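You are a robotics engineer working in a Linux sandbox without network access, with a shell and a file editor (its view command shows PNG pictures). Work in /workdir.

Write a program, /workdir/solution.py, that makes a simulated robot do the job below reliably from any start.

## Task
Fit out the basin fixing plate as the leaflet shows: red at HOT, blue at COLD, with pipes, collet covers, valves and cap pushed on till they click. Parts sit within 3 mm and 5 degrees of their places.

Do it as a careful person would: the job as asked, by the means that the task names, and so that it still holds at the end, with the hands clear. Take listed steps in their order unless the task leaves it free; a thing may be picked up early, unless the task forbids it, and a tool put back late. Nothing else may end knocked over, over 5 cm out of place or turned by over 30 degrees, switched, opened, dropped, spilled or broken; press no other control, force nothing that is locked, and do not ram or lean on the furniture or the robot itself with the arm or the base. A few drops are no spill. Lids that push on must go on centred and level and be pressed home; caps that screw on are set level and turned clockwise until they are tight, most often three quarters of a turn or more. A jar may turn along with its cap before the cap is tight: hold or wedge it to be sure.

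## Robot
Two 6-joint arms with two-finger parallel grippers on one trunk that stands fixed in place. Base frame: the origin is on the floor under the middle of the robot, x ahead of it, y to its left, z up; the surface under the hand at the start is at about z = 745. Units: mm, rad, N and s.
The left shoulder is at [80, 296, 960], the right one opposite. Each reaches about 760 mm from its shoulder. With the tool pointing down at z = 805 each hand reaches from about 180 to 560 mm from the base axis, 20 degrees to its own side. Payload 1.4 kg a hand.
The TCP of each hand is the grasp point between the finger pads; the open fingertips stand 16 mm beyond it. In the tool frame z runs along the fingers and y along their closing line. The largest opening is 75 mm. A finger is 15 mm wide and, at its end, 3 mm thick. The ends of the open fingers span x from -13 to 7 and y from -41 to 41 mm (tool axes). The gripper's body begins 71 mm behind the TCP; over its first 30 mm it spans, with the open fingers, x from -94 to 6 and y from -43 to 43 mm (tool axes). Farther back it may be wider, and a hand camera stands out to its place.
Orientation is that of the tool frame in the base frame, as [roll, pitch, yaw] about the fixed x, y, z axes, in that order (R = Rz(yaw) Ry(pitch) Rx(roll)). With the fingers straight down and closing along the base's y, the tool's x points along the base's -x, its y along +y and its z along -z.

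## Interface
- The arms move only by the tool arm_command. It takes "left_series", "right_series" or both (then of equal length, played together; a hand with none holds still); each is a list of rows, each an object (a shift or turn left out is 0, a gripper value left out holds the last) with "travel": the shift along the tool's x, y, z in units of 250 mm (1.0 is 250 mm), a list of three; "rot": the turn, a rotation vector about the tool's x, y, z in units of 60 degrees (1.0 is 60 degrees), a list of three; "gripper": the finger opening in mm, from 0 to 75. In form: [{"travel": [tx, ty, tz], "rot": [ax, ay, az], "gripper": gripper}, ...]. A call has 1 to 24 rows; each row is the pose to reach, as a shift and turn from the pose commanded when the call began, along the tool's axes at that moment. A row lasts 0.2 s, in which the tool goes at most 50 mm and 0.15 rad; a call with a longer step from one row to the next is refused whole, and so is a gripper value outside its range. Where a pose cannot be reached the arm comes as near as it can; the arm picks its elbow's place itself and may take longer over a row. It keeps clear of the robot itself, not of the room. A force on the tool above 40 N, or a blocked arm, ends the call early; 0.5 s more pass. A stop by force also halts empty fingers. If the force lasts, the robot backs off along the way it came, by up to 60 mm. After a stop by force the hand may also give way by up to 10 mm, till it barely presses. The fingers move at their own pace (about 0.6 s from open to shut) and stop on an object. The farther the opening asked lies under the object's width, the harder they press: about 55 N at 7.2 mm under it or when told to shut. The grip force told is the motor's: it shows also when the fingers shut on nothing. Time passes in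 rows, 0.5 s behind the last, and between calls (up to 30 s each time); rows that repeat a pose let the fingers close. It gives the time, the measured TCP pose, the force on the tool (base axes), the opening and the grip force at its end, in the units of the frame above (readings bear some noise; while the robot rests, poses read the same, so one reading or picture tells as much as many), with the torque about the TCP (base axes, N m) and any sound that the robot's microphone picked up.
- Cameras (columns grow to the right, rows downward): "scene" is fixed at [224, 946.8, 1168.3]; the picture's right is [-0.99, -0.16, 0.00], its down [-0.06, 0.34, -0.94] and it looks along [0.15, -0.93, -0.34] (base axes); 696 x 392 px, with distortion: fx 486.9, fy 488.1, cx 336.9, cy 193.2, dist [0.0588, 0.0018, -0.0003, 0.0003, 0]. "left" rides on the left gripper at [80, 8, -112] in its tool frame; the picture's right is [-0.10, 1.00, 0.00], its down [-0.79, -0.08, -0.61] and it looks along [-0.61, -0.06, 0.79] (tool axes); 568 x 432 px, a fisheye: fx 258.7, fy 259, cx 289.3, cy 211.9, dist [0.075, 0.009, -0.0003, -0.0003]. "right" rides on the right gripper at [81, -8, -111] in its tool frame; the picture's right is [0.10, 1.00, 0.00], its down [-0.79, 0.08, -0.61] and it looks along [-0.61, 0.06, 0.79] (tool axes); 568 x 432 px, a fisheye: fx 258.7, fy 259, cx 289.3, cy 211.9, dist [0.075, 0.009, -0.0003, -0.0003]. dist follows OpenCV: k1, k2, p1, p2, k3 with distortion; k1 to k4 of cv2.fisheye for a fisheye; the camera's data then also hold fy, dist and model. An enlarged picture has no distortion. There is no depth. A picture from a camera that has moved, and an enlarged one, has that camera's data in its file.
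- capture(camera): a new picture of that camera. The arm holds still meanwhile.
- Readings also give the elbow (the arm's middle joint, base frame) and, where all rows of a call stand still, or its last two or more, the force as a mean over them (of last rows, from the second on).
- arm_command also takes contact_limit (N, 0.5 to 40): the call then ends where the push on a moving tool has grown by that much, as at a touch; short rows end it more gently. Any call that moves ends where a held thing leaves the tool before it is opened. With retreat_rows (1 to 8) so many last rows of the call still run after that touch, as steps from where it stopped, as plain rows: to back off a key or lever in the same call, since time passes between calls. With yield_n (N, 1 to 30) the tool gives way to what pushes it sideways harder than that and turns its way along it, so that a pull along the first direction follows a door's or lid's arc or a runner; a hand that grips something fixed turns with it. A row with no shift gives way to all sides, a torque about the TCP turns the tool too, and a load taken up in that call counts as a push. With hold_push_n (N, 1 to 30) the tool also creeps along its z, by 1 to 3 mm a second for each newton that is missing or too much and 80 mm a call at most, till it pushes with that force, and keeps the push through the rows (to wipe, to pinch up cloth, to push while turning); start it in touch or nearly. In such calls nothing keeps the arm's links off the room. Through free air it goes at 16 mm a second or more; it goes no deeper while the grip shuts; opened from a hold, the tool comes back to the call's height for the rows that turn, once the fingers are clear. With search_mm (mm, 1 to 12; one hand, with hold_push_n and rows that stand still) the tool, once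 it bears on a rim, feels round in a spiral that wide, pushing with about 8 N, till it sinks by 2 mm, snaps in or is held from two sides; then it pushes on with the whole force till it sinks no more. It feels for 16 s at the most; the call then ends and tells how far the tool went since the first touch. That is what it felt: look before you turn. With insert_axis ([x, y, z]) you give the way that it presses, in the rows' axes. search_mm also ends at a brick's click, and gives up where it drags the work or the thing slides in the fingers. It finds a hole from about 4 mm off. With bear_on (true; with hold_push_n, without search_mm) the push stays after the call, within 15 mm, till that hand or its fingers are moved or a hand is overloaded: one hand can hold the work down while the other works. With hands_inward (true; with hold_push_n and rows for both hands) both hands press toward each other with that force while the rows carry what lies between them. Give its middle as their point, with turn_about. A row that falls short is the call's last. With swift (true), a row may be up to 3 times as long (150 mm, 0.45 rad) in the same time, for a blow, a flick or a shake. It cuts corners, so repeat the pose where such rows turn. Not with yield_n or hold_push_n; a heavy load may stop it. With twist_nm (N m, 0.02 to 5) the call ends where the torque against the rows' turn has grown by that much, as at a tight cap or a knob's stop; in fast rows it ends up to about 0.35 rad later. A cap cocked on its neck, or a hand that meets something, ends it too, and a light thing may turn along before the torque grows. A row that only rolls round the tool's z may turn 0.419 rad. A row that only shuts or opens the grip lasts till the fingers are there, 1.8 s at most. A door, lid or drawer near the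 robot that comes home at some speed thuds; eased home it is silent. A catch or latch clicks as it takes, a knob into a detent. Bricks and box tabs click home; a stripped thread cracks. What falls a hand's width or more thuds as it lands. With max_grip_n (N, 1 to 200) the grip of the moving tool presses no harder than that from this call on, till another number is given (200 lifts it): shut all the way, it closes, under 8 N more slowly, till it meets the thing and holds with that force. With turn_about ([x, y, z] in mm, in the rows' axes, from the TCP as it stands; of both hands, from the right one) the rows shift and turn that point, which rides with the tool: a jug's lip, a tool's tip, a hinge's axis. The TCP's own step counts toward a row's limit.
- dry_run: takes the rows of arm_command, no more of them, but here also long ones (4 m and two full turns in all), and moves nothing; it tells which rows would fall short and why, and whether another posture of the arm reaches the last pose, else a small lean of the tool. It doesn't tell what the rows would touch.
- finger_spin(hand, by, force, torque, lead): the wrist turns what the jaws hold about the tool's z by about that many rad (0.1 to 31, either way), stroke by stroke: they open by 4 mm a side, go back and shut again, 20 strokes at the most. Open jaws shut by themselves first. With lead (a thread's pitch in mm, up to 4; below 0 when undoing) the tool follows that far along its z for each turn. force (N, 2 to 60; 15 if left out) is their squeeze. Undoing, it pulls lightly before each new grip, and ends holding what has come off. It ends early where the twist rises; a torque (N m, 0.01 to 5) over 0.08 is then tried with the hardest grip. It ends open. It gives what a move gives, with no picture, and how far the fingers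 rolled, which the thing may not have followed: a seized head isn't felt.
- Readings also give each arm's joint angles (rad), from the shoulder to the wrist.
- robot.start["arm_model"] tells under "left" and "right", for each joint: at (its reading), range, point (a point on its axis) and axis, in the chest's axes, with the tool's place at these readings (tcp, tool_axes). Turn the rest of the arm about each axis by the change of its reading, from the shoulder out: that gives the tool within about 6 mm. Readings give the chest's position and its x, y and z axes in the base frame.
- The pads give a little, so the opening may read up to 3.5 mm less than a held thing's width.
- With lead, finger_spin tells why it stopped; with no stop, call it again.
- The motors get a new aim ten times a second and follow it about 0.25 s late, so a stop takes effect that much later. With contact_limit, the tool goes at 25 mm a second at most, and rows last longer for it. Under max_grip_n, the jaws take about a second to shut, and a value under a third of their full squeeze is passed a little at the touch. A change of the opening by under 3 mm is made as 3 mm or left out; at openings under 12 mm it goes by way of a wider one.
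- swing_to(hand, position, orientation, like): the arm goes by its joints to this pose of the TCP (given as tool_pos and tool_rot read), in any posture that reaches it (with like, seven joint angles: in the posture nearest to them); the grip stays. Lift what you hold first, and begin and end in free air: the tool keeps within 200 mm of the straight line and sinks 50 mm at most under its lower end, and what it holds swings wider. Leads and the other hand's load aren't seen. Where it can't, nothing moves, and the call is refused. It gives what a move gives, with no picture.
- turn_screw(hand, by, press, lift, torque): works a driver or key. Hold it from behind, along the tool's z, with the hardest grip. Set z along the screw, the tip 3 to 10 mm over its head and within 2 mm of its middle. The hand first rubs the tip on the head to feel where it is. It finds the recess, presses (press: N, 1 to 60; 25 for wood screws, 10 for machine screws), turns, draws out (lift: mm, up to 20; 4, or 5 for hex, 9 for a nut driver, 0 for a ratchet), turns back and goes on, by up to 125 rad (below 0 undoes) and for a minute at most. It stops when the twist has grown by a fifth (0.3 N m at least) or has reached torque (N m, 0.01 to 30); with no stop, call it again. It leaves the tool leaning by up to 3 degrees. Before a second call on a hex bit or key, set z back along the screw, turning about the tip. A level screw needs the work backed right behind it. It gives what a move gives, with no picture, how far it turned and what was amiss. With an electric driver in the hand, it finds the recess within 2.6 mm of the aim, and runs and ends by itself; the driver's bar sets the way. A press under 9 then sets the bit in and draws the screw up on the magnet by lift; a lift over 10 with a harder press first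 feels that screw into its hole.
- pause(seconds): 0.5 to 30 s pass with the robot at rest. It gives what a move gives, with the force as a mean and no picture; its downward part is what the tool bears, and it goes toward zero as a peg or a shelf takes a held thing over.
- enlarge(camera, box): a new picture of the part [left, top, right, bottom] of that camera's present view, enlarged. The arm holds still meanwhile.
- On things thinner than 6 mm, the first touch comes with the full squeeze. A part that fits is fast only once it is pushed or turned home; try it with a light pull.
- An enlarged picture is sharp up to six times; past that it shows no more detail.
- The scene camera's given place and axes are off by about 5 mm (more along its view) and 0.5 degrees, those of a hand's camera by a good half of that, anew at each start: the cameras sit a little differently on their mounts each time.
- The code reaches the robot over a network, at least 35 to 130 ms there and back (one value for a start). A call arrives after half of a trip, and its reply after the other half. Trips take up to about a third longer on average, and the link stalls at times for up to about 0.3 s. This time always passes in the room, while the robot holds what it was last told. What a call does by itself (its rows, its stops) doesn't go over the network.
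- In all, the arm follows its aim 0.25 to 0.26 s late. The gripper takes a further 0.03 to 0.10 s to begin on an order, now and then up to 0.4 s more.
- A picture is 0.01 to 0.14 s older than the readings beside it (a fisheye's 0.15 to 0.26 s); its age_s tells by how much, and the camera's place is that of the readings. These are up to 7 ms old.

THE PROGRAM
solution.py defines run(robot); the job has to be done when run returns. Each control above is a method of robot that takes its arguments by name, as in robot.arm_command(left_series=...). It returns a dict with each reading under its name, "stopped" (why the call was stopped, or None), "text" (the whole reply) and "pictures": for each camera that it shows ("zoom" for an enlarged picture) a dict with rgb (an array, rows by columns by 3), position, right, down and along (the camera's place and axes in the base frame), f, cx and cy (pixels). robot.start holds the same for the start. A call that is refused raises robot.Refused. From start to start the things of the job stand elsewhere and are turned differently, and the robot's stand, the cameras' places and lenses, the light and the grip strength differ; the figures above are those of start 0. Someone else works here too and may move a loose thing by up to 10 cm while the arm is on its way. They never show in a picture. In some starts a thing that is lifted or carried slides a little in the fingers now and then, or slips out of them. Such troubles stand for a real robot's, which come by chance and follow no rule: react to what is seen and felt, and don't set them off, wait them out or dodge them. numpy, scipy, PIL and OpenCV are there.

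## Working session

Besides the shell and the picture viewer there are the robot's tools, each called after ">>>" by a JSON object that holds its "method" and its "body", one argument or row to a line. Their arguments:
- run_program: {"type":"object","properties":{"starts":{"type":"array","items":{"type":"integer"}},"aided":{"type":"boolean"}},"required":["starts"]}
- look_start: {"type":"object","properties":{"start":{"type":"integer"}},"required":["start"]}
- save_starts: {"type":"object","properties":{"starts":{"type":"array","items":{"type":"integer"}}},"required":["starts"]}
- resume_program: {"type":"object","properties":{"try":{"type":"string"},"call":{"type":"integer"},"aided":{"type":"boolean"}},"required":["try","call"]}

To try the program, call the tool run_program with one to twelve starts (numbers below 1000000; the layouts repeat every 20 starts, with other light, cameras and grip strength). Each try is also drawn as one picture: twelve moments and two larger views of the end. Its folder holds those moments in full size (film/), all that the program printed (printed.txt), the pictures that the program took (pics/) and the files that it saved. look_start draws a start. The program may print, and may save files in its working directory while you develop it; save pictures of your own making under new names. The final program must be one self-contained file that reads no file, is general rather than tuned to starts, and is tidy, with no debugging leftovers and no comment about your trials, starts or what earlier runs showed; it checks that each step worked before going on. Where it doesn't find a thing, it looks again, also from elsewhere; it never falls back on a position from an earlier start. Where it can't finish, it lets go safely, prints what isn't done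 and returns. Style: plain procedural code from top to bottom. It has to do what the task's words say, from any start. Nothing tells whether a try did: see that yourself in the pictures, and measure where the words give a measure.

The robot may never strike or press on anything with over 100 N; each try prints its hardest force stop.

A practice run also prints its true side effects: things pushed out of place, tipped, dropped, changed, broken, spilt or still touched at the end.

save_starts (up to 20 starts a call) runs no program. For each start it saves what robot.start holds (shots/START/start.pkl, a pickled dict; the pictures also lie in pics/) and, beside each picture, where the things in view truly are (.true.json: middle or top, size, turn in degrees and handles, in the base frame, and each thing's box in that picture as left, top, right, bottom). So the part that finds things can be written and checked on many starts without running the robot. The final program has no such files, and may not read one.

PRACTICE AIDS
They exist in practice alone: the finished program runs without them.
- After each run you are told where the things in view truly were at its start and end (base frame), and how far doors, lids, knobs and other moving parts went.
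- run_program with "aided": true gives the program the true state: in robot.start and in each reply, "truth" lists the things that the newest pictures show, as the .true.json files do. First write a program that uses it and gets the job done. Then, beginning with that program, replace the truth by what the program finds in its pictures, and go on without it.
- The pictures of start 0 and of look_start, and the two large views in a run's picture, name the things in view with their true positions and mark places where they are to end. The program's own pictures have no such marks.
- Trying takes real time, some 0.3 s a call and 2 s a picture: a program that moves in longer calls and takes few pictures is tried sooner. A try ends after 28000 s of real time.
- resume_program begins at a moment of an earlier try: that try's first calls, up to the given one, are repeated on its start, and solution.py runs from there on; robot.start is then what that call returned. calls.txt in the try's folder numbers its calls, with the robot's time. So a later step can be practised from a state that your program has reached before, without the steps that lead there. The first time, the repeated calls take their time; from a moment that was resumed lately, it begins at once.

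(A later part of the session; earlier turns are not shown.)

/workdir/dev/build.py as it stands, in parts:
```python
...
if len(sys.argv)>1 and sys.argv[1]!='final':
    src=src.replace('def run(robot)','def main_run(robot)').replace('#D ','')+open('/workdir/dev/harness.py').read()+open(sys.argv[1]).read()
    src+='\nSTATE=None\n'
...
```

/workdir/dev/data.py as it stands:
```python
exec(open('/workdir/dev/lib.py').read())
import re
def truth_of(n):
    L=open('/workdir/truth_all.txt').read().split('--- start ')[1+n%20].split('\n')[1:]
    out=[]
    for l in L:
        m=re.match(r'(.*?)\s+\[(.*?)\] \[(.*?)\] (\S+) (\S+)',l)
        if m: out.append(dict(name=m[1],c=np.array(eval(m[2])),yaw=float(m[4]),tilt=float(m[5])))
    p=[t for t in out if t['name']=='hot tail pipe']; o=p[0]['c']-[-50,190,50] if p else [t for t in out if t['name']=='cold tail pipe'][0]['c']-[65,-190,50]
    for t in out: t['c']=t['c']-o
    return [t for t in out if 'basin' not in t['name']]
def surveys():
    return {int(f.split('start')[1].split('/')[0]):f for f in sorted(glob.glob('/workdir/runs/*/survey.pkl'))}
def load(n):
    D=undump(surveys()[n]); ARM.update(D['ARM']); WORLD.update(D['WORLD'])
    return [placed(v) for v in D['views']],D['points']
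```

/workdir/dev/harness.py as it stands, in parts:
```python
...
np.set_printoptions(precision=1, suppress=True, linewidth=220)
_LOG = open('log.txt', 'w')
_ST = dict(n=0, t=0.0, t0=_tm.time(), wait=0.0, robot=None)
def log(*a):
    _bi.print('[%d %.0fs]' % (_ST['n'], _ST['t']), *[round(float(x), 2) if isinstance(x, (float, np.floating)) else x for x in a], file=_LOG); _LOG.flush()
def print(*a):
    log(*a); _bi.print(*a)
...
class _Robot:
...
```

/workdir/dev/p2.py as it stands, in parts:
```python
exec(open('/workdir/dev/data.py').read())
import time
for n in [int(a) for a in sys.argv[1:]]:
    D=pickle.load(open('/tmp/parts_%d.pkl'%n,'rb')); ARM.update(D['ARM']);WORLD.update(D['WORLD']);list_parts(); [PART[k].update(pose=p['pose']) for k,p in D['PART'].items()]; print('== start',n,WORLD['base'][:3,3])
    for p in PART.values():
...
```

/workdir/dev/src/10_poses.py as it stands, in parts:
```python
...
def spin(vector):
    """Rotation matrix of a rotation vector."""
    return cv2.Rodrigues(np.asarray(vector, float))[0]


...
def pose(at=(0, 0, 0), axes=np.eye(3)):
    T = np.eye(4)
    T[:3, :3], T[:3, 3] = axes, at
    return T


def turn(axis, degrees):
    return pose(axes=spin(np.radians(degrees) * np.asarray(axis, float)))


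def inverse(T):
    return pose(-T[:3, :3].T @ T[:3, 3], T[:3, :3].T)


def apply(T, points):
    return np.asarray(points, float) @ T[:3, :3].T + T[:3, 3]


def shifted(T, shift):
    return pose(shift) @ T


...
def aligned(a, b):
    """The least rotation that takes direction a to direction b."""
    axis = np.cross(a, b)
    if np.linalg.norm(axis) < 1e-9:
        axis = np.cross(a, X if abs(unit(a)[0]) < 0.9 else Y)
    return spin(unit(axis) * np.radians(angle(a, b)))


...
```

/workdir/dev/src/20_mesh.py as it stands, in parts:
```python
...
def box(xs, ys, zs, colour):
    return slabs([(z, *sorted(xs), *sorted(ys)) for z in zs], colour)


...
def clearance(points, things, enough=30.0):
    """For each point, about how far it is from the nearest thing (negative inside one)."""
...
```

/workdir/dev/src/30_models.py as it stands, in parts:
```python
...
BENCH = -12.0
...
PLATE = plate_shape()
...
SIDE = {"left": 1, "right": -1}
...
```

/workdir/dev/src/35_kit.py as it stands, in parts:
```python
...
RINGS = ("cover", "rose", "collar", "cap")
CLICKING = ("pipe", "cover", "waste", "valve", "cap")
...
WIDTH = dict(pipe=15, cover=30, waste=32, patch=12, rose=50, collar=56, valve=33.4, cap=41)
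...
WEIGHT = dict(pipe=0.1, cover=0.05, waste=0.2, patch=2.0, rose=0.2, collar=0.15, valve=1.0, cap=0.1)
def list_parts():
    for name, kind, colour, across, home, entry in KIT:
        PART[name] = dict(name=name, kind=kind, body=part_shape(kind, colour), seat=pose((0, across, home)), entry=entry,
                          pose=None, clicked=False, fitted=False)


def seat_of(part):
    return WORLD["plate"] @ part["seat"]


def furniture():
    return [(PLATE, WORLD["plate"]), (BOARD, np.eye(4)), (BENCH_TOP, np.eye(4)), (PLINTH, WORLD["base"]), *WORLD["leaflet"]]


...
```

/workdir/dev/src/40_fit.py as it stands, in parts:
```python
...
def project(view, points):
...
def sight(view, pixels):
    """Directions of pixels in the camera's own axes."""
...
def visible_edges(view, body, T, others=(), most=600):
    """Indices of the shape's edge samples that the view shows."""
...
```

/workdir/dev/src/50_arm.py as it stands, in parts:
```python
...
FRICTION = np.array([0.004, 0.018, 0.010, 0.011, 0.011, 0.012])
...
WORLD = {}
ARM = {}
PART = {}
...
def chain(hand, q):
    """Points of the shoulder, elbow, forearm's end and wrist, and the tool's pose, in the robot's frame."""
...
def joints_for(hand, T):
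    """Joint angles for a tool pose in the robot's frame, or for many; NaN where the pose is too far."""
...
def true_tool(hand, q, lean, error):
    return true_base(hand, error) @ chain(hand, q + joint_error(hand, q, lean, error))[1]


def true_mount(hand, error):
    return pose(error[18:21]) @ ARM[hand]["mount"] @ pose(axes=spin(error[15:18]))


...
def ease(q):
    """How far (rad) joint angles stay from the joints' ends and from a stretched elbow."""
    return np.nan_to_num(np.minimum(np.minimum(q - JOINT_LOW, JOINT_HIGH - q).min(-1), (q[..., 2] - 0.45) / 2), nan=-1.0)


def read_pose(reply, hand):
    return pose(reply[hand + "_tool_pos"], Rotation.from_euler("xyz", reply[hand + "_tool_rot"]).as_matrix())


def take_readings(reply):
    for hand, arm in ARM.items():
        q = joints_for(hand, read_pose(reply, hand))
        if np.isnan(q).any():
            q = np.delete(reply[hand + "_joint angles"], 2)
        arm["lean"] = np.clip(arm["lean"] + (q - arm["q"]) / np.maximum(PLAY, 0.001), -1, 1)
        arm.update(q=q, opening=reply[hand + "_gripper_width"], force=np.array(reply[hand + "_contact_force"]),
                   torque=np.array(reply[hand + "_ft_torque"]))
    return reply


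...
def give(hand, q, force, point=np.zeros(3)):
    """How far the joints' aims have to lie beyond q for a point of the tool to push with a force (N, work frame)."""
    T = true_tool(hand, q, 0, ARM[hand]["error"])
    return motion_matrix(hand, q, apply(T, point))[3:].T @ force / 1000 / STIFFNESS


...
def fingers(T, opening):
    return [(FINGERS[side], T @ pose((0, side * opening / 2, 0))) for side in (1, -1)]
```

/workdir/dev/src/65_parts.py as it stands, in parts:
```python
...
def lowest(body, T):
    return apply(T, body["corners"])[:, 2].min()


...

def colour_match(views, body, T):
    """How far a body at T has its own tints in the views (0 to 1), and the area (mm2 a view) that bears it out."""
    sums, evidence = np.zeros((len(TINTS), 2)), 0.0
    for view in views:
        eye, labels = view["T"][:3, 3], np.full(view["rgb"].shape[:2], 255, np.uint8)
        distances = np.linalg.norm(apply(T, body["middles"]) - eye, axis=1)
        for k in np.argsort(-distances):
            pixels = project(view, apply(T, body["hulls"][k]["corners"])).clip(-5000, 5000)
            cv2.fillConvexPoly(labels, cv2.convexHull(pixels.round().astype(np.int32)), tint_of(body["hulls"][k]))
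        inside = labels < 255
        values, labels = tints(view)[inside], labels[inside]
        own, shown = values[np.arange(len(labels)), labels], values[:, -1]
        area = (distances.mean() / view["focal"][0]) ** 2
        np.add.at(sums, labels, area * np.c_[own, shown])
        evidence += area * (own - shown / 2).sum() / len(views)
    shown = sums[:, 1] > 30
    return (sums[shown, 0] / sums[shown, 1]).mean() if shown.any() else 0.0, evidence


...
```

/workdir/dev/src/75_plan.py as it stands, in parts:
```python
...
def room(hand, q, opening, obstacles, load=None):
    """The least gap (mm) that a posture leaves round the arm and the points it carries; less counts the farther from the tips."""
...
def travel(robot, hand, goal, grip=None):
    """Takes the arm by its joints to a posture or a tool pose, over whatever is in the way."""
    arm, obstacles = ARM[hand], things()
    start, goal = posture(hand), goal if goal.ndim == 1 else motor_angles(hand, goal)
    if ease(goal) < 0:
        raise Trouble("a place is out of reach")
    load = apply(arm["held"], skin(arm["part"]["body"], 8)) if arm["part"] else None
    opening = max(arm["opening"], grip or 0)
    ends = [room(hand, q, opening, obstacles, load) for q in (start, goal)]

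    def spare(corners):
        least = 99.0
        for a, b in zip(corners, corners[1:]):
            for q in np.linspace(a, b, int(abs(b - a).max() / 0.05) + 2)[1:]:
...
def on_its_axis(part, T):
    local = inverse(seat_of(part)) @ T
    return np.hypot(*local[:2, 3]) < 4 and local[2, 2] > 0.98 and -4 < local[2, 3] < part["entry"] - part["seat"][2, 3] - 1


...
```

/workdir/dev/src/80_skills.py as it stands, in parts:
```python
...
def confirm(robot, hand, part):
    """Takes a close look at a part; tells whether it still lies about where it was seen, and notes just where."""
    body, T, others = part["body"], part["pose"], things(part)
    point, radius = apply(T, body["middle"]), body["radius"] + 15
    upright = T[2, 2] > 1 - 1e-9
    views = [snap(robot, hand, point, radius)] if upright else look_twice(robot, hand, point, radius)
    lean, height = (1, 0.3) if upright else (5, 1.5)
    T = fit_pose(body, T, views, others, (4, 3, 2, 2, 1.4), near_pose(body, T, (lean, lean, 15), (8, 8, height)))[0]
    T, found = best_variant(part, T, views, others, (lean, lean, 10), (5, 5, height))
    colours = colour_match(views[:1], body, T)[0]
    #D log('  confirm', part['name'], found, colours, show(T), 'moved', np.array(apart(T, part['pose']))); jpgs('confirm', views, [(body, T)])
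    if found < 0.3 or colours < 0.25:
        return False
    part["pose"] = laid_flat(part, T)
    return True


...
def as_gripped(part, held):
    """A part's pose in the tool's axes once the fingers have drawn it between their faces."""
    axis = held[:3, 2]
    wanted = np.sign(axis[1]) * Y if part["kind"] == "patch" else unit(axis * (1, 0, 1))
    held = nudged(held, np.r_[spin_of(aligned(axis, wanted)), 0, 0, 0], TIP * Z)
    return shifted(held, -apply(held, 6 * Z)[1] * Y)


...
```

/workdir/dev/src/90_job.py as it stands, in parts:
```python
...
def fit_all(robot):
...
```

```bash
cd /workdir && python3 - <<'E'
s=open('dev/src/65_parts.py').read()
s=s.replace('''    for view in views:
        eye, labels =''','''    views = [view for view in views if view["camera"] in ARM]
    for view in views:
        eye, labels =''')
open('dev/src/65_parts.py','w').write(s)
s=open('dev/src/80_skills.py').read()
s=s.replace("colour_match(views[:1], body, T)","colour_match(views, body, T)")
open('dev/src/80_skills.py','w').write(s)
E
cat > dev/mock.py <<'E'
# offline kinematic stand-in for the robot: python3 dev/mock.py N [events]   (needs /tmp/parts_N.pkl)
import os,time
os.makedirs('/tmp/mock',exist_ok=True); os.chdir('/tmp/mock')
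exec(open('/workdir/dev/data.py').read()); exec(open('/workdir/dev/harness.py').read().replace("'log.txt'","'log_%s.txt'%sys.argv[1]"))
dump=lambda *a:0
if '-j' not in sys.argv: jpg=lambda *a:0
COL=dict(red=(200,55,48),blue=(50,85,170),orange=(235,125,65),green=(140,170,150),wood=(175,140,105),brass=(170,140,50),black=(70,70,70),white=(230,230,230))
class Mock:
    class Refused(Exception): pass
    def __init__(s,events):
        s.start={}; s.t=0; s.cmd={h:a['aim'].copy() for h,a in ARM.items()}; s.q={h:a['q'].copy() for h,a in ARM.items()}; s.w={h:75. for h in ARM}
        s.P={k:p['pose'].copy() for k,p in PART.items()}; s.held={}; s.clicked=set(); s.events=events; s.carried=0
    def tool(s,h): return true_tool(h,s.q[h],ARM[h]['lean'],ARM[h]['error'])
    def reply(s,text='',stopped=None):
        r=dict(text=text,stopped=stopped,time_s=s.t)
        for h in ARM:
            T=chain(h,s.q[h])[1]; r.update({h+'_tool_pos':T[:3,3],h+'_tool_rot':Rotation.from_matrix(T[:3,:3]).as_euler('xyz'),h+'_gripper_width':s.w[h],h+'_contact_force':[0,0,0],h+'_ft_torque':[0,0,0]})
        return r
    def swing_to(s,hand,position,orientation,like=None):
        s.cmd[hand]=pose(position,Rotation.from_euler('xyz',orientation).as_matrix()); s.q[hand]=joints_for(hand,s.cmd[hand]); return s.reply()
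    def arm_command(s,**kw):
        (k,rows),=kw.items(); h=k[:-7]; A=s.cmd[h]; text=''; assert len(rows)<=24; s.t+=.2*len(rows)+.6
        for r in rows:
            s.cmd[h]=A@pose(np.array(r['travel'])*250,spin(np.array(r['rot'])*np.pi/3)); q=joints_for(h,s.cmd[h])
            if ease(q)<-0.02: s.cmd[h]=chain(h,s.q[h])[1]; return s.reply('out of reach')
            old=s.q[h]
            if h in s.held: n,H=s.held[h]; q=q-give(h,old,WEIGHT[PART[n]['kind']]*Z,apply(H,PART[n]['body']['middle']))
            s.q[h]=old.clip(q-FRICTION,q+FRICTION)
            if h in s.held:
                p=PART[n]; T=s.tool(h)@H; S=seat_of(p)
                if on_its_axis(p,s.P[n]) and T[2,3]<S[2,3]:
                    if T[2,3]<S[2,3]-8 and n not in s.clicked and p['kind'] in CLICKING: s.clicked.add(n); text='heard: snap'
                    if s.P[n][2,3]<S[2,3]+1.5: s.q[h]=old
                s.P[n]=s.tool(h)@H
                if s.P[n][2,3]>100 and len(rows)>8 and ('drop',n) in s.events:
                    s.events.remove(('drop',n)); T=pose((-210,s.P[n][1,3]*.5,0))@(np.eye(4) if p['kind'] in RINGS+('patch',) else turn(Z,70)@turn(Y,90)@turn(Z,90)); s.P[n]=shifted(T,(BENCH-lowest(p['body'],T))*Z); del s.held[h]; s.w[h]=0; s.cmd[h]=chain(h,s.q[h])[1]; return s.reply('','the held thing left')
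            else:
                for e in list(s.events):
                    if e[0]=='move' and np.linalg.norm(s.tool(h)[:3,3]-s.P[e[1]][:3,3])<110: s.events.remove(e); s.P[e[1]]=shifted(s.P[e[1]],(0,70,0))
                if s.w[h]>20 and room(h,s.q[h],s.w[h],[(PART[n]['body'],T) for n,T in s.P.items() if n!='patch']+furniture())<-2.5: log('MOCK: hand collides',s.tool(h)[:3,3])
            if 'gripper' in r:
                g=r['gripper']; assert 0<=g<=75; s.w[h]=g
                if h in s.held and g>WIDTH[PART[n]['kind']]:
                    del s.held[h]; p=PART[n]
                    if on_its_axis(p,s.P[n]): s.P[n]=pose(seat_of(p)[:3,3],aligned(s.P[n][:3,2],Z)@s.P[n][:3,:3])
                elif h not in s.held and g==0:
                    for n,T in s.P.items():
                        if clearance(apply(s.tool(h),[(0,0,8),(0,0,-2)]),[(PART[n]['body'],T)]).min()<(12 if n=='patch' else 1) and (ARM[h]['opening']>WIDTH[PART[n]['kind']]-1) and n==CURRENT[0]:
                            s.held[h]=n,as_gripped(PART[n],inverse(s.tool(h))@T if n!='patch' else inverse(shifted(s.tool(h),-22*Z))@T)
                if h in s.held: s.w[h]=WIDTH[PART[s.held[h][0]]['kind']]-1
        return s.reply(text)
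    def shoot(s,camera,box=None):
        s.t+=.3
        if camera=='scene': lens=dict(WORLD['scene']); given=np.eye(4)
        else: lens=dict(ARM[camera]['lens'],T=s.tool(camera)@true_mount(camera,ARM[camera]['error'])); given=chain(camera,s.q[camera])[1]@ARM[camera]['mount']
        if box:
            assert box[2]>box[0] and box[3]>box[1]
            d=sight(lens,[(u,v) for u in np.linspace(box[0],box[2],3) for v in np.linspace(box[1],box[3],3)]); d=d[:,:2]/d[:,2:].clip(.2); f=500/np.ptp(d,axis=0).max()
            lens.update(fisheye=None,focal=np.array([f,f]),centre=-d.min(0)*f,size=(np.ptp(d,axis=0)*f).astype(int))
        im=np.zeros((*lens['size'][::-1],3),np.uint8); im[:]=COL['wood']; eye=lens['T'][:3,3]
        all_=[(PLATE,WORLD['plate'])]+[(PART[n]['body'],T) for n,T in s.P.items()]+[t for h in ARM for t in fingers(s.tool(h),s.w[h])]
        hs=[(h,T) for b,T in all_ for h in b['hulls']]
        for h,T in sorted(hs,key=lambda x:-np.linalg.norm(apply(x[1],x[0]['middle'])-eye)-200*(x[0]['radius']>90)):
            if apply(inverse(lens['T'])@T,h['corners'])[:,2].min()>5: cv2.fillConvexPoly(im,cv2.convexHull((16*project(lens,apply(T,h['corners'])).clip(-3000,3000)).astype(np.int32)),COL.get(h['colour'],(150,150,150)),cv2.LINE_AA,4)
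        for k,(b,T) in enumerate(all_[:13]):
            i=visible_edges(lens,b,T,all_[:k]+all_[k+1:],3000)
            if len(i):
                for a,c in zip(*[(16*project(lens,apply(T,b['points'][i]+e*b['along'][i]))).astype(int) for e in (-.8,.8)]): cv2.line(im,tuple(map(int,a)),tuple(map(int,c)),(110,110,110),1,cv2.LINE_AA,4)
        pic=dict(rgb=im,f=lens['focal'][0],fy=lens['focal'][1],cx=lens['centre'][0],cy=lens['centre'][1],position=given[:3,3],right=given[:3,0],down=given[:3,1],along=given[:3,2])
        if lens['fisheye'] is not None: pic.update(model='fisheye',dist=list(lens['fisheye']))
        return dict(text='',pictures={'zoom' if box else camera:pic})
    capture=enlarge=shoot
CURRENT=[None]; _take=take
def take(robot,hand,part,grasp): CURRENT[0]=part['name']; return _take(robot,hand,part,grasp)
n=int(sys.argv[1]); D=pickle.load(open('/tmp/parts_%d.pkl'%n,'rb')); S=pickle.load(open('/workdir/runs/014_start0/state_red_pipe_49.pkl','rb'))
WORLD.update(S['WORLD']); WORLD.update(D['WORLD']); list_parts()
for h in SIDE: ARM[h]={**S['ARM'][h],**D['ARM'][h],'cast':np.zeros(2,np.float32),'drift':np.zeros(6),'held':None}
for k,p in D['PART'].items(): PART[k]['pose']=p['pose']
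R=_Robot(Mock([tuple(a.split(':')) for a in sys.argv[2:] if ':' in a])); t=time.time()
try: fit_all(R)
except Exception: print(_tb.format_exc()[-900:])
print(n,'done',[k for k,p in PART.items() if not p['fitted']],'calls',_ST['n'],'%.0fs'%(time.time()-t))
E
python3 dev/mock.py 21; grep -E "plan|====|MOCK|home" /tmp/mock/log_21.txt | cut -c1-170 | head -50
```

```text
Traceback (most recent call last):
  File "/workdir/dev/mock.py", line 80, in <module>
    try: fit_all(R)
         ~~~~~~~^^^
  File "/workdir/dev/src/90_job.py", line 55, in fit_all
    advance(robot, part)
    ~~~~~~~^^^^^^^^^^^^^
  File "/workdir/dev/src/90_job.py", line 43, in advance
    seat = thread(robot, hand, goal, part["entry"], HOVER)
  File "/workdir/dev/src/80_skills.py", line 214, in thread
    find_in_hand(hand, views)
    ~~~~~~~~~~~~^^^^^^^^^^^^^
  File "/workdir/dev/src/80_skills.py", line 75, in find_in_hand
    new, found = fits[fits[1][1] > fits[0][1] + 0.03]
                 ~~~~^^^^^^^^^^^^^^^^^^^^^^^^^^^^^^^^
TypeError: list indices must be integers or slices, not numpy.bool

21 done ['red pipe', 'blue pipe', 'red collet cover', 'blue collet cover', 'waste pipe', 'patch', 'hot rose', 'cold rose', 'collar', 'red valve', 'blue valve', 'cap'] calls 12 5s
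[0 0s] plan red pipe 3.87 [('left', 23, 'seat')] spots 2
```

```bash
cd /workdir && wc -l dev/src/* && cat dev/build.py
```

```text
   11 dev/src/00_head.py
   75 dev/src/10_poses.py
  120 dev/src/20_mesh.py
  108 dev/src/30_models.py
   41 dev/src/35_kit.py
  138 dev/src/40_fit.py
  274 dev/src/50_arm.py
  117 dev/src/55_calibrate.py
  120 dev/src/60_find.py
  154 dev/src/65_parts.py
   52 dev/src/70_survey.py
  209 dev/src/75_plan.py
  259 dev/src/80_skills.py
   65 dev/src/90_job.py
 1743 total
import sys,glob,re
src=''.join(open(f).read() for f in sorted(glob.glob('/workdir/dev/src/*.py')))
if len(sys.argv)>1 and sys.argv[1]!='final':
    src=src.replace('def run(robot)','def main_run(robot)').replace('#D ','')+open('/workdir/dev/harness.py').read()+open(sys.argv[1]).read()
    src+='\nSTATE=None\n'
    for a in sys.argv[2:]:
        if a.endswith('.pkl'):
            import base64,zlib;a='STATE=%r'%base64.b64encode(zlib.compress(open(a,'rb').read()))
        src+='\n'+a+'\n'
else:
    src=''.join(l for l in src.splitlines(True) if not l.lstrip().startswith('#D '))
compile(src,'solution.py','exec');open('/workdir/solution.py','w').write(src);print(len(src.splitlines()),'lines')
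```

```bash
cd /workdir && cat dev/src/00_head.py dev/src/10_poses.py dev/src/20_mesh.py dev/src/30_models.py dev/src/35_kit.py
```

```text
"""Fit out the basin fixing plate as the leaflet shows."""
import cv2
import numpy as np
from scipy.linalg import block_diag
from scipy.optimize import least_squares
from scipy.sparse import coo_matrix
from scipy.sparse.csgraph import connected_components
from scipy.spatial import ConvexHull
from scipy.spatial.transform import Rotation

X, Y, Z = np.eye(3)


# ---------------------------------------------------------------- poses (4 x 4 matrices, mm)

def unit(v):
    return v / np.maximum(np.linalg.norm(v, axis=-1, keepdims=True), 1e-12)


def spin(vector):
    """Rotation matrix of a rotation vector."""
    return cv2.Rodrigues(np.asarray(vector, float))[0]


def spin_of(matrix):
    return Rotation.from_matrix(matrix).as_rotvec()


def pose(at=(0, 0, 0), axes=np.eye(3)):
    T = np.eye(4)
    T[:3, :3], T[:3, 3] = axes, at
    return T


def turn(axis, degrees):
    return pose(axes=spin(np.radians(degrees) * np.asarray(axis, float)))


def inverse(T):
    return pose(-T[:3, :3].T @ T[:3, 3], T[:3, :3].T)


def apply(T, points):
    return np.asarray(points, float) @ T[:3, :3].T + T[:3, 3]


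def shifted(T, shift):
    return pose(shift) @ T


def nudged(T, step, about):
    """T turned by step[:3] about a point and shifted by step[3:], in the base frame."""
    return pose(about + step[3:], spin(step[:3])) @ pose(-about) @ T


def between(A, B, share):
    return pose(A[:3, 3] + share * (B[:3, 3] - A[:3, 3]),
                A[:3, :3] @ spin(share * spin_of(A[:3, :3].T @ B[:3, :3])))


def angle(a, b):
    """Angle between two directions, in degrees."""
    return np.degrees(np.arccos(np.clip(unit(a) @ unit(b), -1, 1)))


def apart(A, B):
    """Distance (mm) and turn (degrees) between two poses."""
    return (np.linalg.norm(A[:3, 3] - B[:3, 3]),
            np.degrees(np.linalg.norm(spin_of(A[:3, :3].T @ B[:3, :3]))))


def heading(v):
    return np.degrees(np.arctan2(v[1], v[0]))


def aligned(a, b):
    """The least rotation that takes direction a to direction b."""
    axis = np.cross(a, b)
    if np.linalg.norm(axis) < 1e-9:
        axis = np.cross(a, X if abs(unit(a)[0]) < 0.9 else Y)
    return spin(unit(axis) * np.radians(angle(a, b)))


def cross_matrix(v):
    o = np.zeros(len(v))
    return np.stack([o, -v[:, 2], v[:, 1], v[:, 2], o, -v[:, 0], -v[:, 1], v[:, 0], o], 1).reshape(-1, 3, 3)


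# ---------------------------------------------------------------- shapes made of convex pieces

def mesh(grid, colour, lines=False):
    """A piece from rings of corners (ring, side, xyz), listed from the bottom up and anticlockwise.

    It keeps its edges, each with the normals of its two faces, and its convex hull.
    The first and the last ring only close the outline. With lines, every ring is a drawn line.
    Without a colour it is edges alone.
    """
    after = np.roll(grid, -1, 1)
    normal = unit(np.cross(after[1:] - grid[:-1], grid[1:] - after[:-1]))
    rings = [grid[1:-1], after[1:-1], normal[:-1], normal[1:]]
    ribs = [grid[:-1], grid[1:], np.roll(normal, 1, 1), normal]
    start, end, left, right = (np.concatenate([a.reshape(-1, 3), b.reshape(-1, 3)]) for a, b in zip(rings, ribs))
    sharp = (left * right).sum(1) < 0.92
    sharp[:rings[0].size // 3] |= lines
    keep = sharp | ((left * right).sum(1) < 0.99999) & (not lines)
    piece = dict(start=start[keep], end=end[keep], left=left[keep], right=right[keep], sharp=sharp[keep], hull=None)
    if colour:
        stride = 3 if grid.shape[1] == 48 else 1
        corners = grid[:, ::stride].reshape(-1, 3)
        hull = ConvexHull(corners)
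        planes = hull.equations[np.unique(hull.equations.round(3) + 0.0, axis=0, return_index=True)[1]]
        corners = corners[hull.vertices]
        middle = (corners.min(0) + corners.max(0)) / 2
        piece["hull"] = dict(planes=planes, corners=corners, middle=middle, colour=colour,
                             radius=np.linalg.norm(corners - middle, axis=1).max())
    return piece


def lathe(profile, colour, place=np.eye(4), sides=48, **kind):
    """A turned piece; the profile lists (radius, height) from the bottom's inside round to the top's."""
    r, z = np.array(profile, float).T[:, :, None]
    a = np.arange(sides) * 2 * np.pi / sides
    return mesh(apply(place, np.stack([r * np.cos(a), r * np.sin(a), z + 0 * a], 2)), colour, **kind)


def rod(radius, low, high, colour, place=np.eye(4), sides=48):
    return lathe([(0, low), (radius, low), (radius, high), (0, high)], colour, place, sides)


def tube(bore, radius, low, high, colour, place=np.eye(4), foot=0.0, shoulder=0.0):
    """A tube with a chamfer of the given size at its foot and at its shoulder."""
    lower = [(radius - foot, low), (radius, low + foot)] if foot else [(radius, low)]
    upper = [(radius, high - shoulder), (radius - shoulder, high)] if shoulder else [(radius, high)]
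    return lathe([(bore, low + 1), (bore, low)] + lower + upper + [(bore, high), (bore, high - 1)], colour, place)


def band(radius, heights, place=np.eye(4)):
    """Lines drawn round a cylinder."""
    return lathe([(radius, z) for z in [heights[0] - 1, *heights, heights[-1] + 1]], None, place, lines=True)


def hole(radius, low, high, place):
    return lathe([(radius + 1, high), (radius, high), (radius, low), (radius + 1, low)], None, place)


def slabs(levels, colour):
    """A piece with rectangular sections (z, x from, x to, y from, y to), listed from the bottom up."""
    rings = np.array([[(x0, y0, z), (x1, y0, z), (x1, y1, z), (x0, y1, z)] for z, x0, x1, y0, y1 in levels], float)
    ends = rings[[0, -1]].mean(1, keepdims=True).repeat(4, 1)
    return mesh(np.concatenate([ends[:1], rings, ends[1:]]), colour)


def box(xs, ys, zs, colour):
    return slabs([(z, *sorted(xs), *sorted(ys)) for z in zs], colour)


def solid(hulls):
    corners = np.concatenate([hull["corners"] for hull in hulls])
    middle = (corners.min(0) + corners.max(0)) / 2
    return dict(hulls=hulls, middles=np.array([hull["middle"] for hull in hulls]), radii=np.array([hull["radius"] for hull in hulls]),
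                corners=corners, middle=middle, radius=np.linalg.norm(corners - middle, axis=1).max())


def shape(pieces, spacing=1.5):
    """Joins pieces and spreads sample points along their edges."""
    start, end, left, right, sharp = (np.concatenate([p[key] for p in pieces])
                                      for key in ("start", "end", "left", "right", "sharp"))
    length = np.linalg.norm(end - start, axis=1)
    count = np.ceil(length / np.maximum(spacing, length / 60) - 1e-6).astype(int)
    edge = np.repeat(np.arange(len(count)), count)
    share = (np.arange(len(edge)) - (np.cumsum(count) - count)[edge] + 0.5) / count[edge]
    return dict(solid([p["hull"] for p in pieces if p["hull"]]), points=start[edge] + share[:, None] * (end - start)[edge],
                along=unit(end - start)[edge], left=left[edge], right=right[edge], sharp=sharp[edge])


def hidden(points, eye, things):
    """Which points a thing (shape, pose) hides from the eye."""
    result = np.zeros(len(points), bool)
    if not len(points):
        return result
    middle = points.mean(0)
    spread, line = np.linalg.norm(points - middle, axis=1).max(), eye - middle
    for body, T in things:
        offset = apply(T, body["middles"]) - middle
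        share = np.clip(offset @ line / (line @ line), 0, 1)
        for k in np.flatnonzero(((offset - share[:, None] * line) ** 2).sum(1) < (body["radii"] + spread) ** 2):
            planes = body["hulls"][k]["planes"]
            normals = T[:3, :3] @ planes[:, :3].T
            meet = ((T[:3, 3] - points) @ normals - planes[:, 3] - 0.15) / (rate := (eye - points) @ normals + 1e-9)
            result |= np.where(rate < 0, meet, 0).max(1).clip(0) < np.where(rate > 0, meet, 1).min(1).clip(None, 1)
    return result


def clearance(points, things, enough=30.0):
    """For each point, about how far it is from the nearest thing (negative inside one)."""
    result = np.full(len(points), float(enough))
    low, high = points.min(0) - enough, points.max(0) + enough
    for body, T in things:
        middles = apply(T, body["middles"])
        for k in np.flatnonzero(((middles - middles.clip(low, high)) ** 2).sum(1) < body["radii"] ** 2):
            near = np.flatnonzero(((points - middles[k]) ** 2).sum(1) < (body["radii"][k] + enough) ** 2)
            if len(near):
                planes = body["hulls"][k]["planes"]
                gap = ((points[near] - T[:3, 3]) @ (T[:3, :3] @ planes[:, :3].T) + planes[:, 3]).max(1)
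                result[near] = np.minimum(result[near], gap)
    return result


# ---------------------------------------------------------------- the kit and the hand
# The work frame has its origin on the board's top under the middle of the plate,
# x away from the labels, y toward HOT and z up. A part's z is its axis, from its foot.

BENCH = -12.0
PITCH = 70.0
FLOOR = 28.0
BRASS_TOP = 50.0
WASTE_TOP = 56.0
BLOCK_TOP = 64.0
PIN_TOP = 83.0
PATCH_TOP = BLOCK_TOP + 12
PIPE_TOP = FLOOR + 95
WASTE_PIPE_TOP = FLOOR + 85


def plate_shape():
    pieces = [box((-70, 70), (-130, 130), (0, 12), "wood"), box((-40, 45), (-102.5, 102.5), (12, 14), "grey"),
              tube(17.8, 21, 14, WASTE_TOP, "grey"), band(21, [27.5]),
              rod(15, 18, 70, "grey", pose((0, 0, 30)) @ turn(Y, 90))]
    for side, colour in ((1, "red"), (-1, "blue")):
        socket = pose((0, side * PITCH, 0))
        inlet = socket @ pose((0, 0, 24)) @ turn(Y, 90)
        pieces += [box((-47.8, 47.8), (side * 106.3, side * 129.7), (12, BLOCK_TOP), "wood"),
                   tube(0.5, 3.5, BLOCK_TOP, PIN_TOP, "grey", pose((0, side * 118, 0)), shoulder=2.3),
                   tube(9.4, 14, 14, BRASS_TOP, "brass", socket), band(14, [27.5], socket),
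                   rod(10, 12, 36, "brass", inlet), rod(7.5, 36, 70, colour, inlet),
                   box((-65, -47), (side * 48, side * 92), (11, 12.1), colour)]
    return shape(pieces)


def board_shape():
    pieces = [box((-160, 120), (-440, 440), (BENCH, 0), "wood"), tube(16.8, 22, 0, 15.5, "wood", pose((50, -265, 0)))]
    pieces += [tube(8.5, 13.3, 0, 22, "wood", pose((x, y, 0))) for x, y in ((-50, 190), (65, -190))]
    pieces += [tube(0.5, 6.8, 0, 15.5, "wood", pose((x, y, 0)), shoulder=1.5) for x, y in ((-115, 270), (-40, -335))]
    pieces += [box((25, 95), (y - 6, y + 6), (0, 16), "wood") for y in (210, 370)]
    for sx in (1, -1):
        for sy in (1, -1):
            pieces += [box((sx * 71, sx * 79.5), (sy * 107, sy * 131), (0, 9), "wood"),
                       box((sx * 46, sx * 79.5), (sy * 131, sy * 139.5), (0, 9), "wood")]
    return shape(pieces)


def valve_shape(colour):
    outlet = pose((0, 0, 29.5)) @ turn(Y, -90)
    return shape([tube(8, 13, 0, 42, "chrome", shoulder=3), band(13, [20.3]), rod(4, 42, 47, "chrome"),
                  lathe([(0, 47), (15.5, 47), (16.7, 48.2), (16.7, 60), (13.7, 63), (0, 63)], colour),
                  rod(6.5, 11, 29, "chrome", outlet), rod(8.5, 20, 25.3, "chrome", outlet)])


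def patch_shape():
    holes = [hole(r, 0, 12, pose((0, y, 0))) for r, y in ((18.5, 0), (10, PITCH), (10, -PITCH), (4.3, 118), (4.3, -118))]
    return shape([box((-45, 45), (-130, 130), (0, 12), "green")] + holes)


def part_shape(kind, colour):
    if kind == "valve":
        return valve_shape(colour)
    if kind == "patch":
        return patch_shape()
    return shape({"pipe": [tube(5.4, 7.5, 0, 95, colour, foot=0.9, shoulder=0.9), band(7.5, [22, 24.5])],
                  "waste": [tube(13.6, 16, 0, 85, colour, foot=0.9, shoulder=0.9), band(16, [28, 30.6])],
                  "cover": [tube(8.2, 15, 0, 10, colour, shoulder=1.5)],
                  "rose": [tube(8.5, 25, 0, 12, colour, shoulder=3.5)],
                  "collar": [tube(16.8, 28, 0, 11, colour, shoulder=2.5)],
                  "cap": [lathe([(16.5, 1), (16.5, 0), (20.5, 0), (20.5, 18.2), (19, 20), (0, 20)], colour)]}[kind])


FINGER_SECTIONS = [(-71, -94, 7, 0, 22.5), (-58, -94, 7, 0, 22.5), (-50, -68, 7, 0, 22.5), (-35, -47, 7, 0, 17),
                   (-10, -28, 7, 0, 6.8), (10, -12, 7, 0, 3.8), (16, -7, 5.5, 0, 2.8)]


def finger_shape(side):
    """A finger in the tool's axes, with its gripping face at y = 0."""
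    levels = [(z, x0, x1, *sorted((side * y0, side * y1))) for z, x0, x1, y0, y1 in FINGER_SECTIONS]
    return shape([slabs(levels[a:b], "black") for a, b in ((0, 3), (2, 4), (3, 5), (4, 7))])


def palm_shape(side):
    """The gripper's body, wrist and camera in the tool's axes."""
    wrist = pose((-44, 0, 0))
    return shape([box((-84, 7), (-43, 43), (-91, -71), "black"), rod(30, -200, -91, "black", wrist, 12),
                  box((-88, -60), (-16, 16), (-115, -91), "black"), box((-125, -60), (-32, 32), (-200, -125), "black"),
                  box((-20, 75), (side * 8 - 8, side * 8 + 8), (-134, -116), "black"),
                  rod(17, -30, 2, "black", pose((80, side * 8, -112)) @ turn(Y, -37.6), 8)])


def skin(body, spacing):
    """Points spread over the faces of a shape's hulls."""
    points = []
    for hull in body["hulls"]:
        for a, b, c in hull["corners"][ConvexHull(hull["corners"]).simplices]:
            n = int(max(np.linalg.norm(b - a), np.linalg.norm(c - a), np.linalg.norm(c - b)) / spacing * 2) + 1
            u, v = np.triu_indices(n + 1)
            points.append(a + np.outer(u / n, b - a) + np.outer(1 - v / n, c - a))
    points = np.concatenate([body["corners"]] + points)
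    return points[np.unique((points / spacing).round(), axis=0, return_index=True)[1]]


PLATE = plate_shape()
BOARD = board_shape()
BENCH_TOP = shape([box((-600, 600), (-900, 900), (BENCH - 60, BENCH), "wood")])
PLINTH = shape([box((-200, 168), (-500, 500), (700, 895), "black")])
FINGERS = {side: finger_shape(side) for side in (1, -1)}
SIDE = {"left": 1, "right": -1}
PALM = {hand: palm_shape(side) for hand, side in SIDE.items()}

# In the leaflet's order: name, kind, colour, place across the plate, height of the part's foot when it is home,
# and the height at which the foot meets what it goes into or over.
KIT = [("red pipe", "pipe", "red", PITCH, FLOOR, BRASS_TOP),
       ("blue pipe", "pipe", "blue", -PITCH, FLOOR, BRASS_TOP),
       ("red collet cover", "cover", "red", PITCH, BRASS_TOP, PIPE_TOP),
       ("blue collet cover", "cover", "blue", -PITCH, BRASS_TOP, PIPE_TOP),
       ("waste pipe", "waste", "grey", 0, FLOOR, WASTE_TOP),
       ("patch", "patch", "green", 0, BLOCK_TOP, PIPE_TOP),
       ("hot rose", "rose", "chrome", PITCH, PATCH_TOP, PIPE_TOP),
       ("cold rose", "rose", "chrome", -PITCH, PATCH_TOP, PIPE_TOP),
       ("collar", "collar", "white", 0, PATCH_TOP, WASTE_PIPE_TOP),
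       ("red valve", "valve", "red", PITCH, PIPE_TOP - 20, PIPE_TOP),
       ("blue valve", "valve", "blue", -PITCH, PIPE_TOP - 20, PIPE_TOP),
       ("cap", "cap", "orange", 0, WASTE_PIPE_TOP - 17, WASTE_PIPE_TOP)]
RINGS = ("cover", "rose", "collar", "cap")
CLICKING = ("pipe", "cover", "waste", "valve", "cap")
# Across the grip (mm), the height of the grip above the foot (mm) and the weight (N).
WIDTH = dict(pipe=15, cover=30, waste=32, patch=12, rose=50, collar=56, valve=33.4, cap=41)
GRIP_HEIGHT = dict(pipe=66, cover=0, waste=70, rose=0, collar=0, valve=54, cap=11)
WEIGHT = dict(pipe=0.1, cover=0.05, waste=0.2, patch=2.0, rose=0.2, collar=0.15, valve=1.0, cap=0.1)


def list_parts():
    for name, kind, colour, across, home, entry in KIT:
        PART[name] = dict(name=name, kind=kind, body=part_shape(kind, colour), seat=pose((0, across, home)), entry=entry,
                          pose=None, clicked=False, fitted=False)


def seat_of(part):
    return WORLD["plate"] @ part["seat"]


def furniture():
    return [(PLATE, WORLD["plate"]), (BOARD, np.eye(4)), (BENCH_TOP, np.eye(4)), (PLINTH, WORLD["base"]), *WORLD["leaflet"]]


def things(*without):
    """The furniture and all parts whose place is known, but for the given ones."""
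    return furniture() + [(part["body"], part["pose"]) for part in PART.values()
                          if part["pose"] is not None and not any(part is other for other in without)]
```

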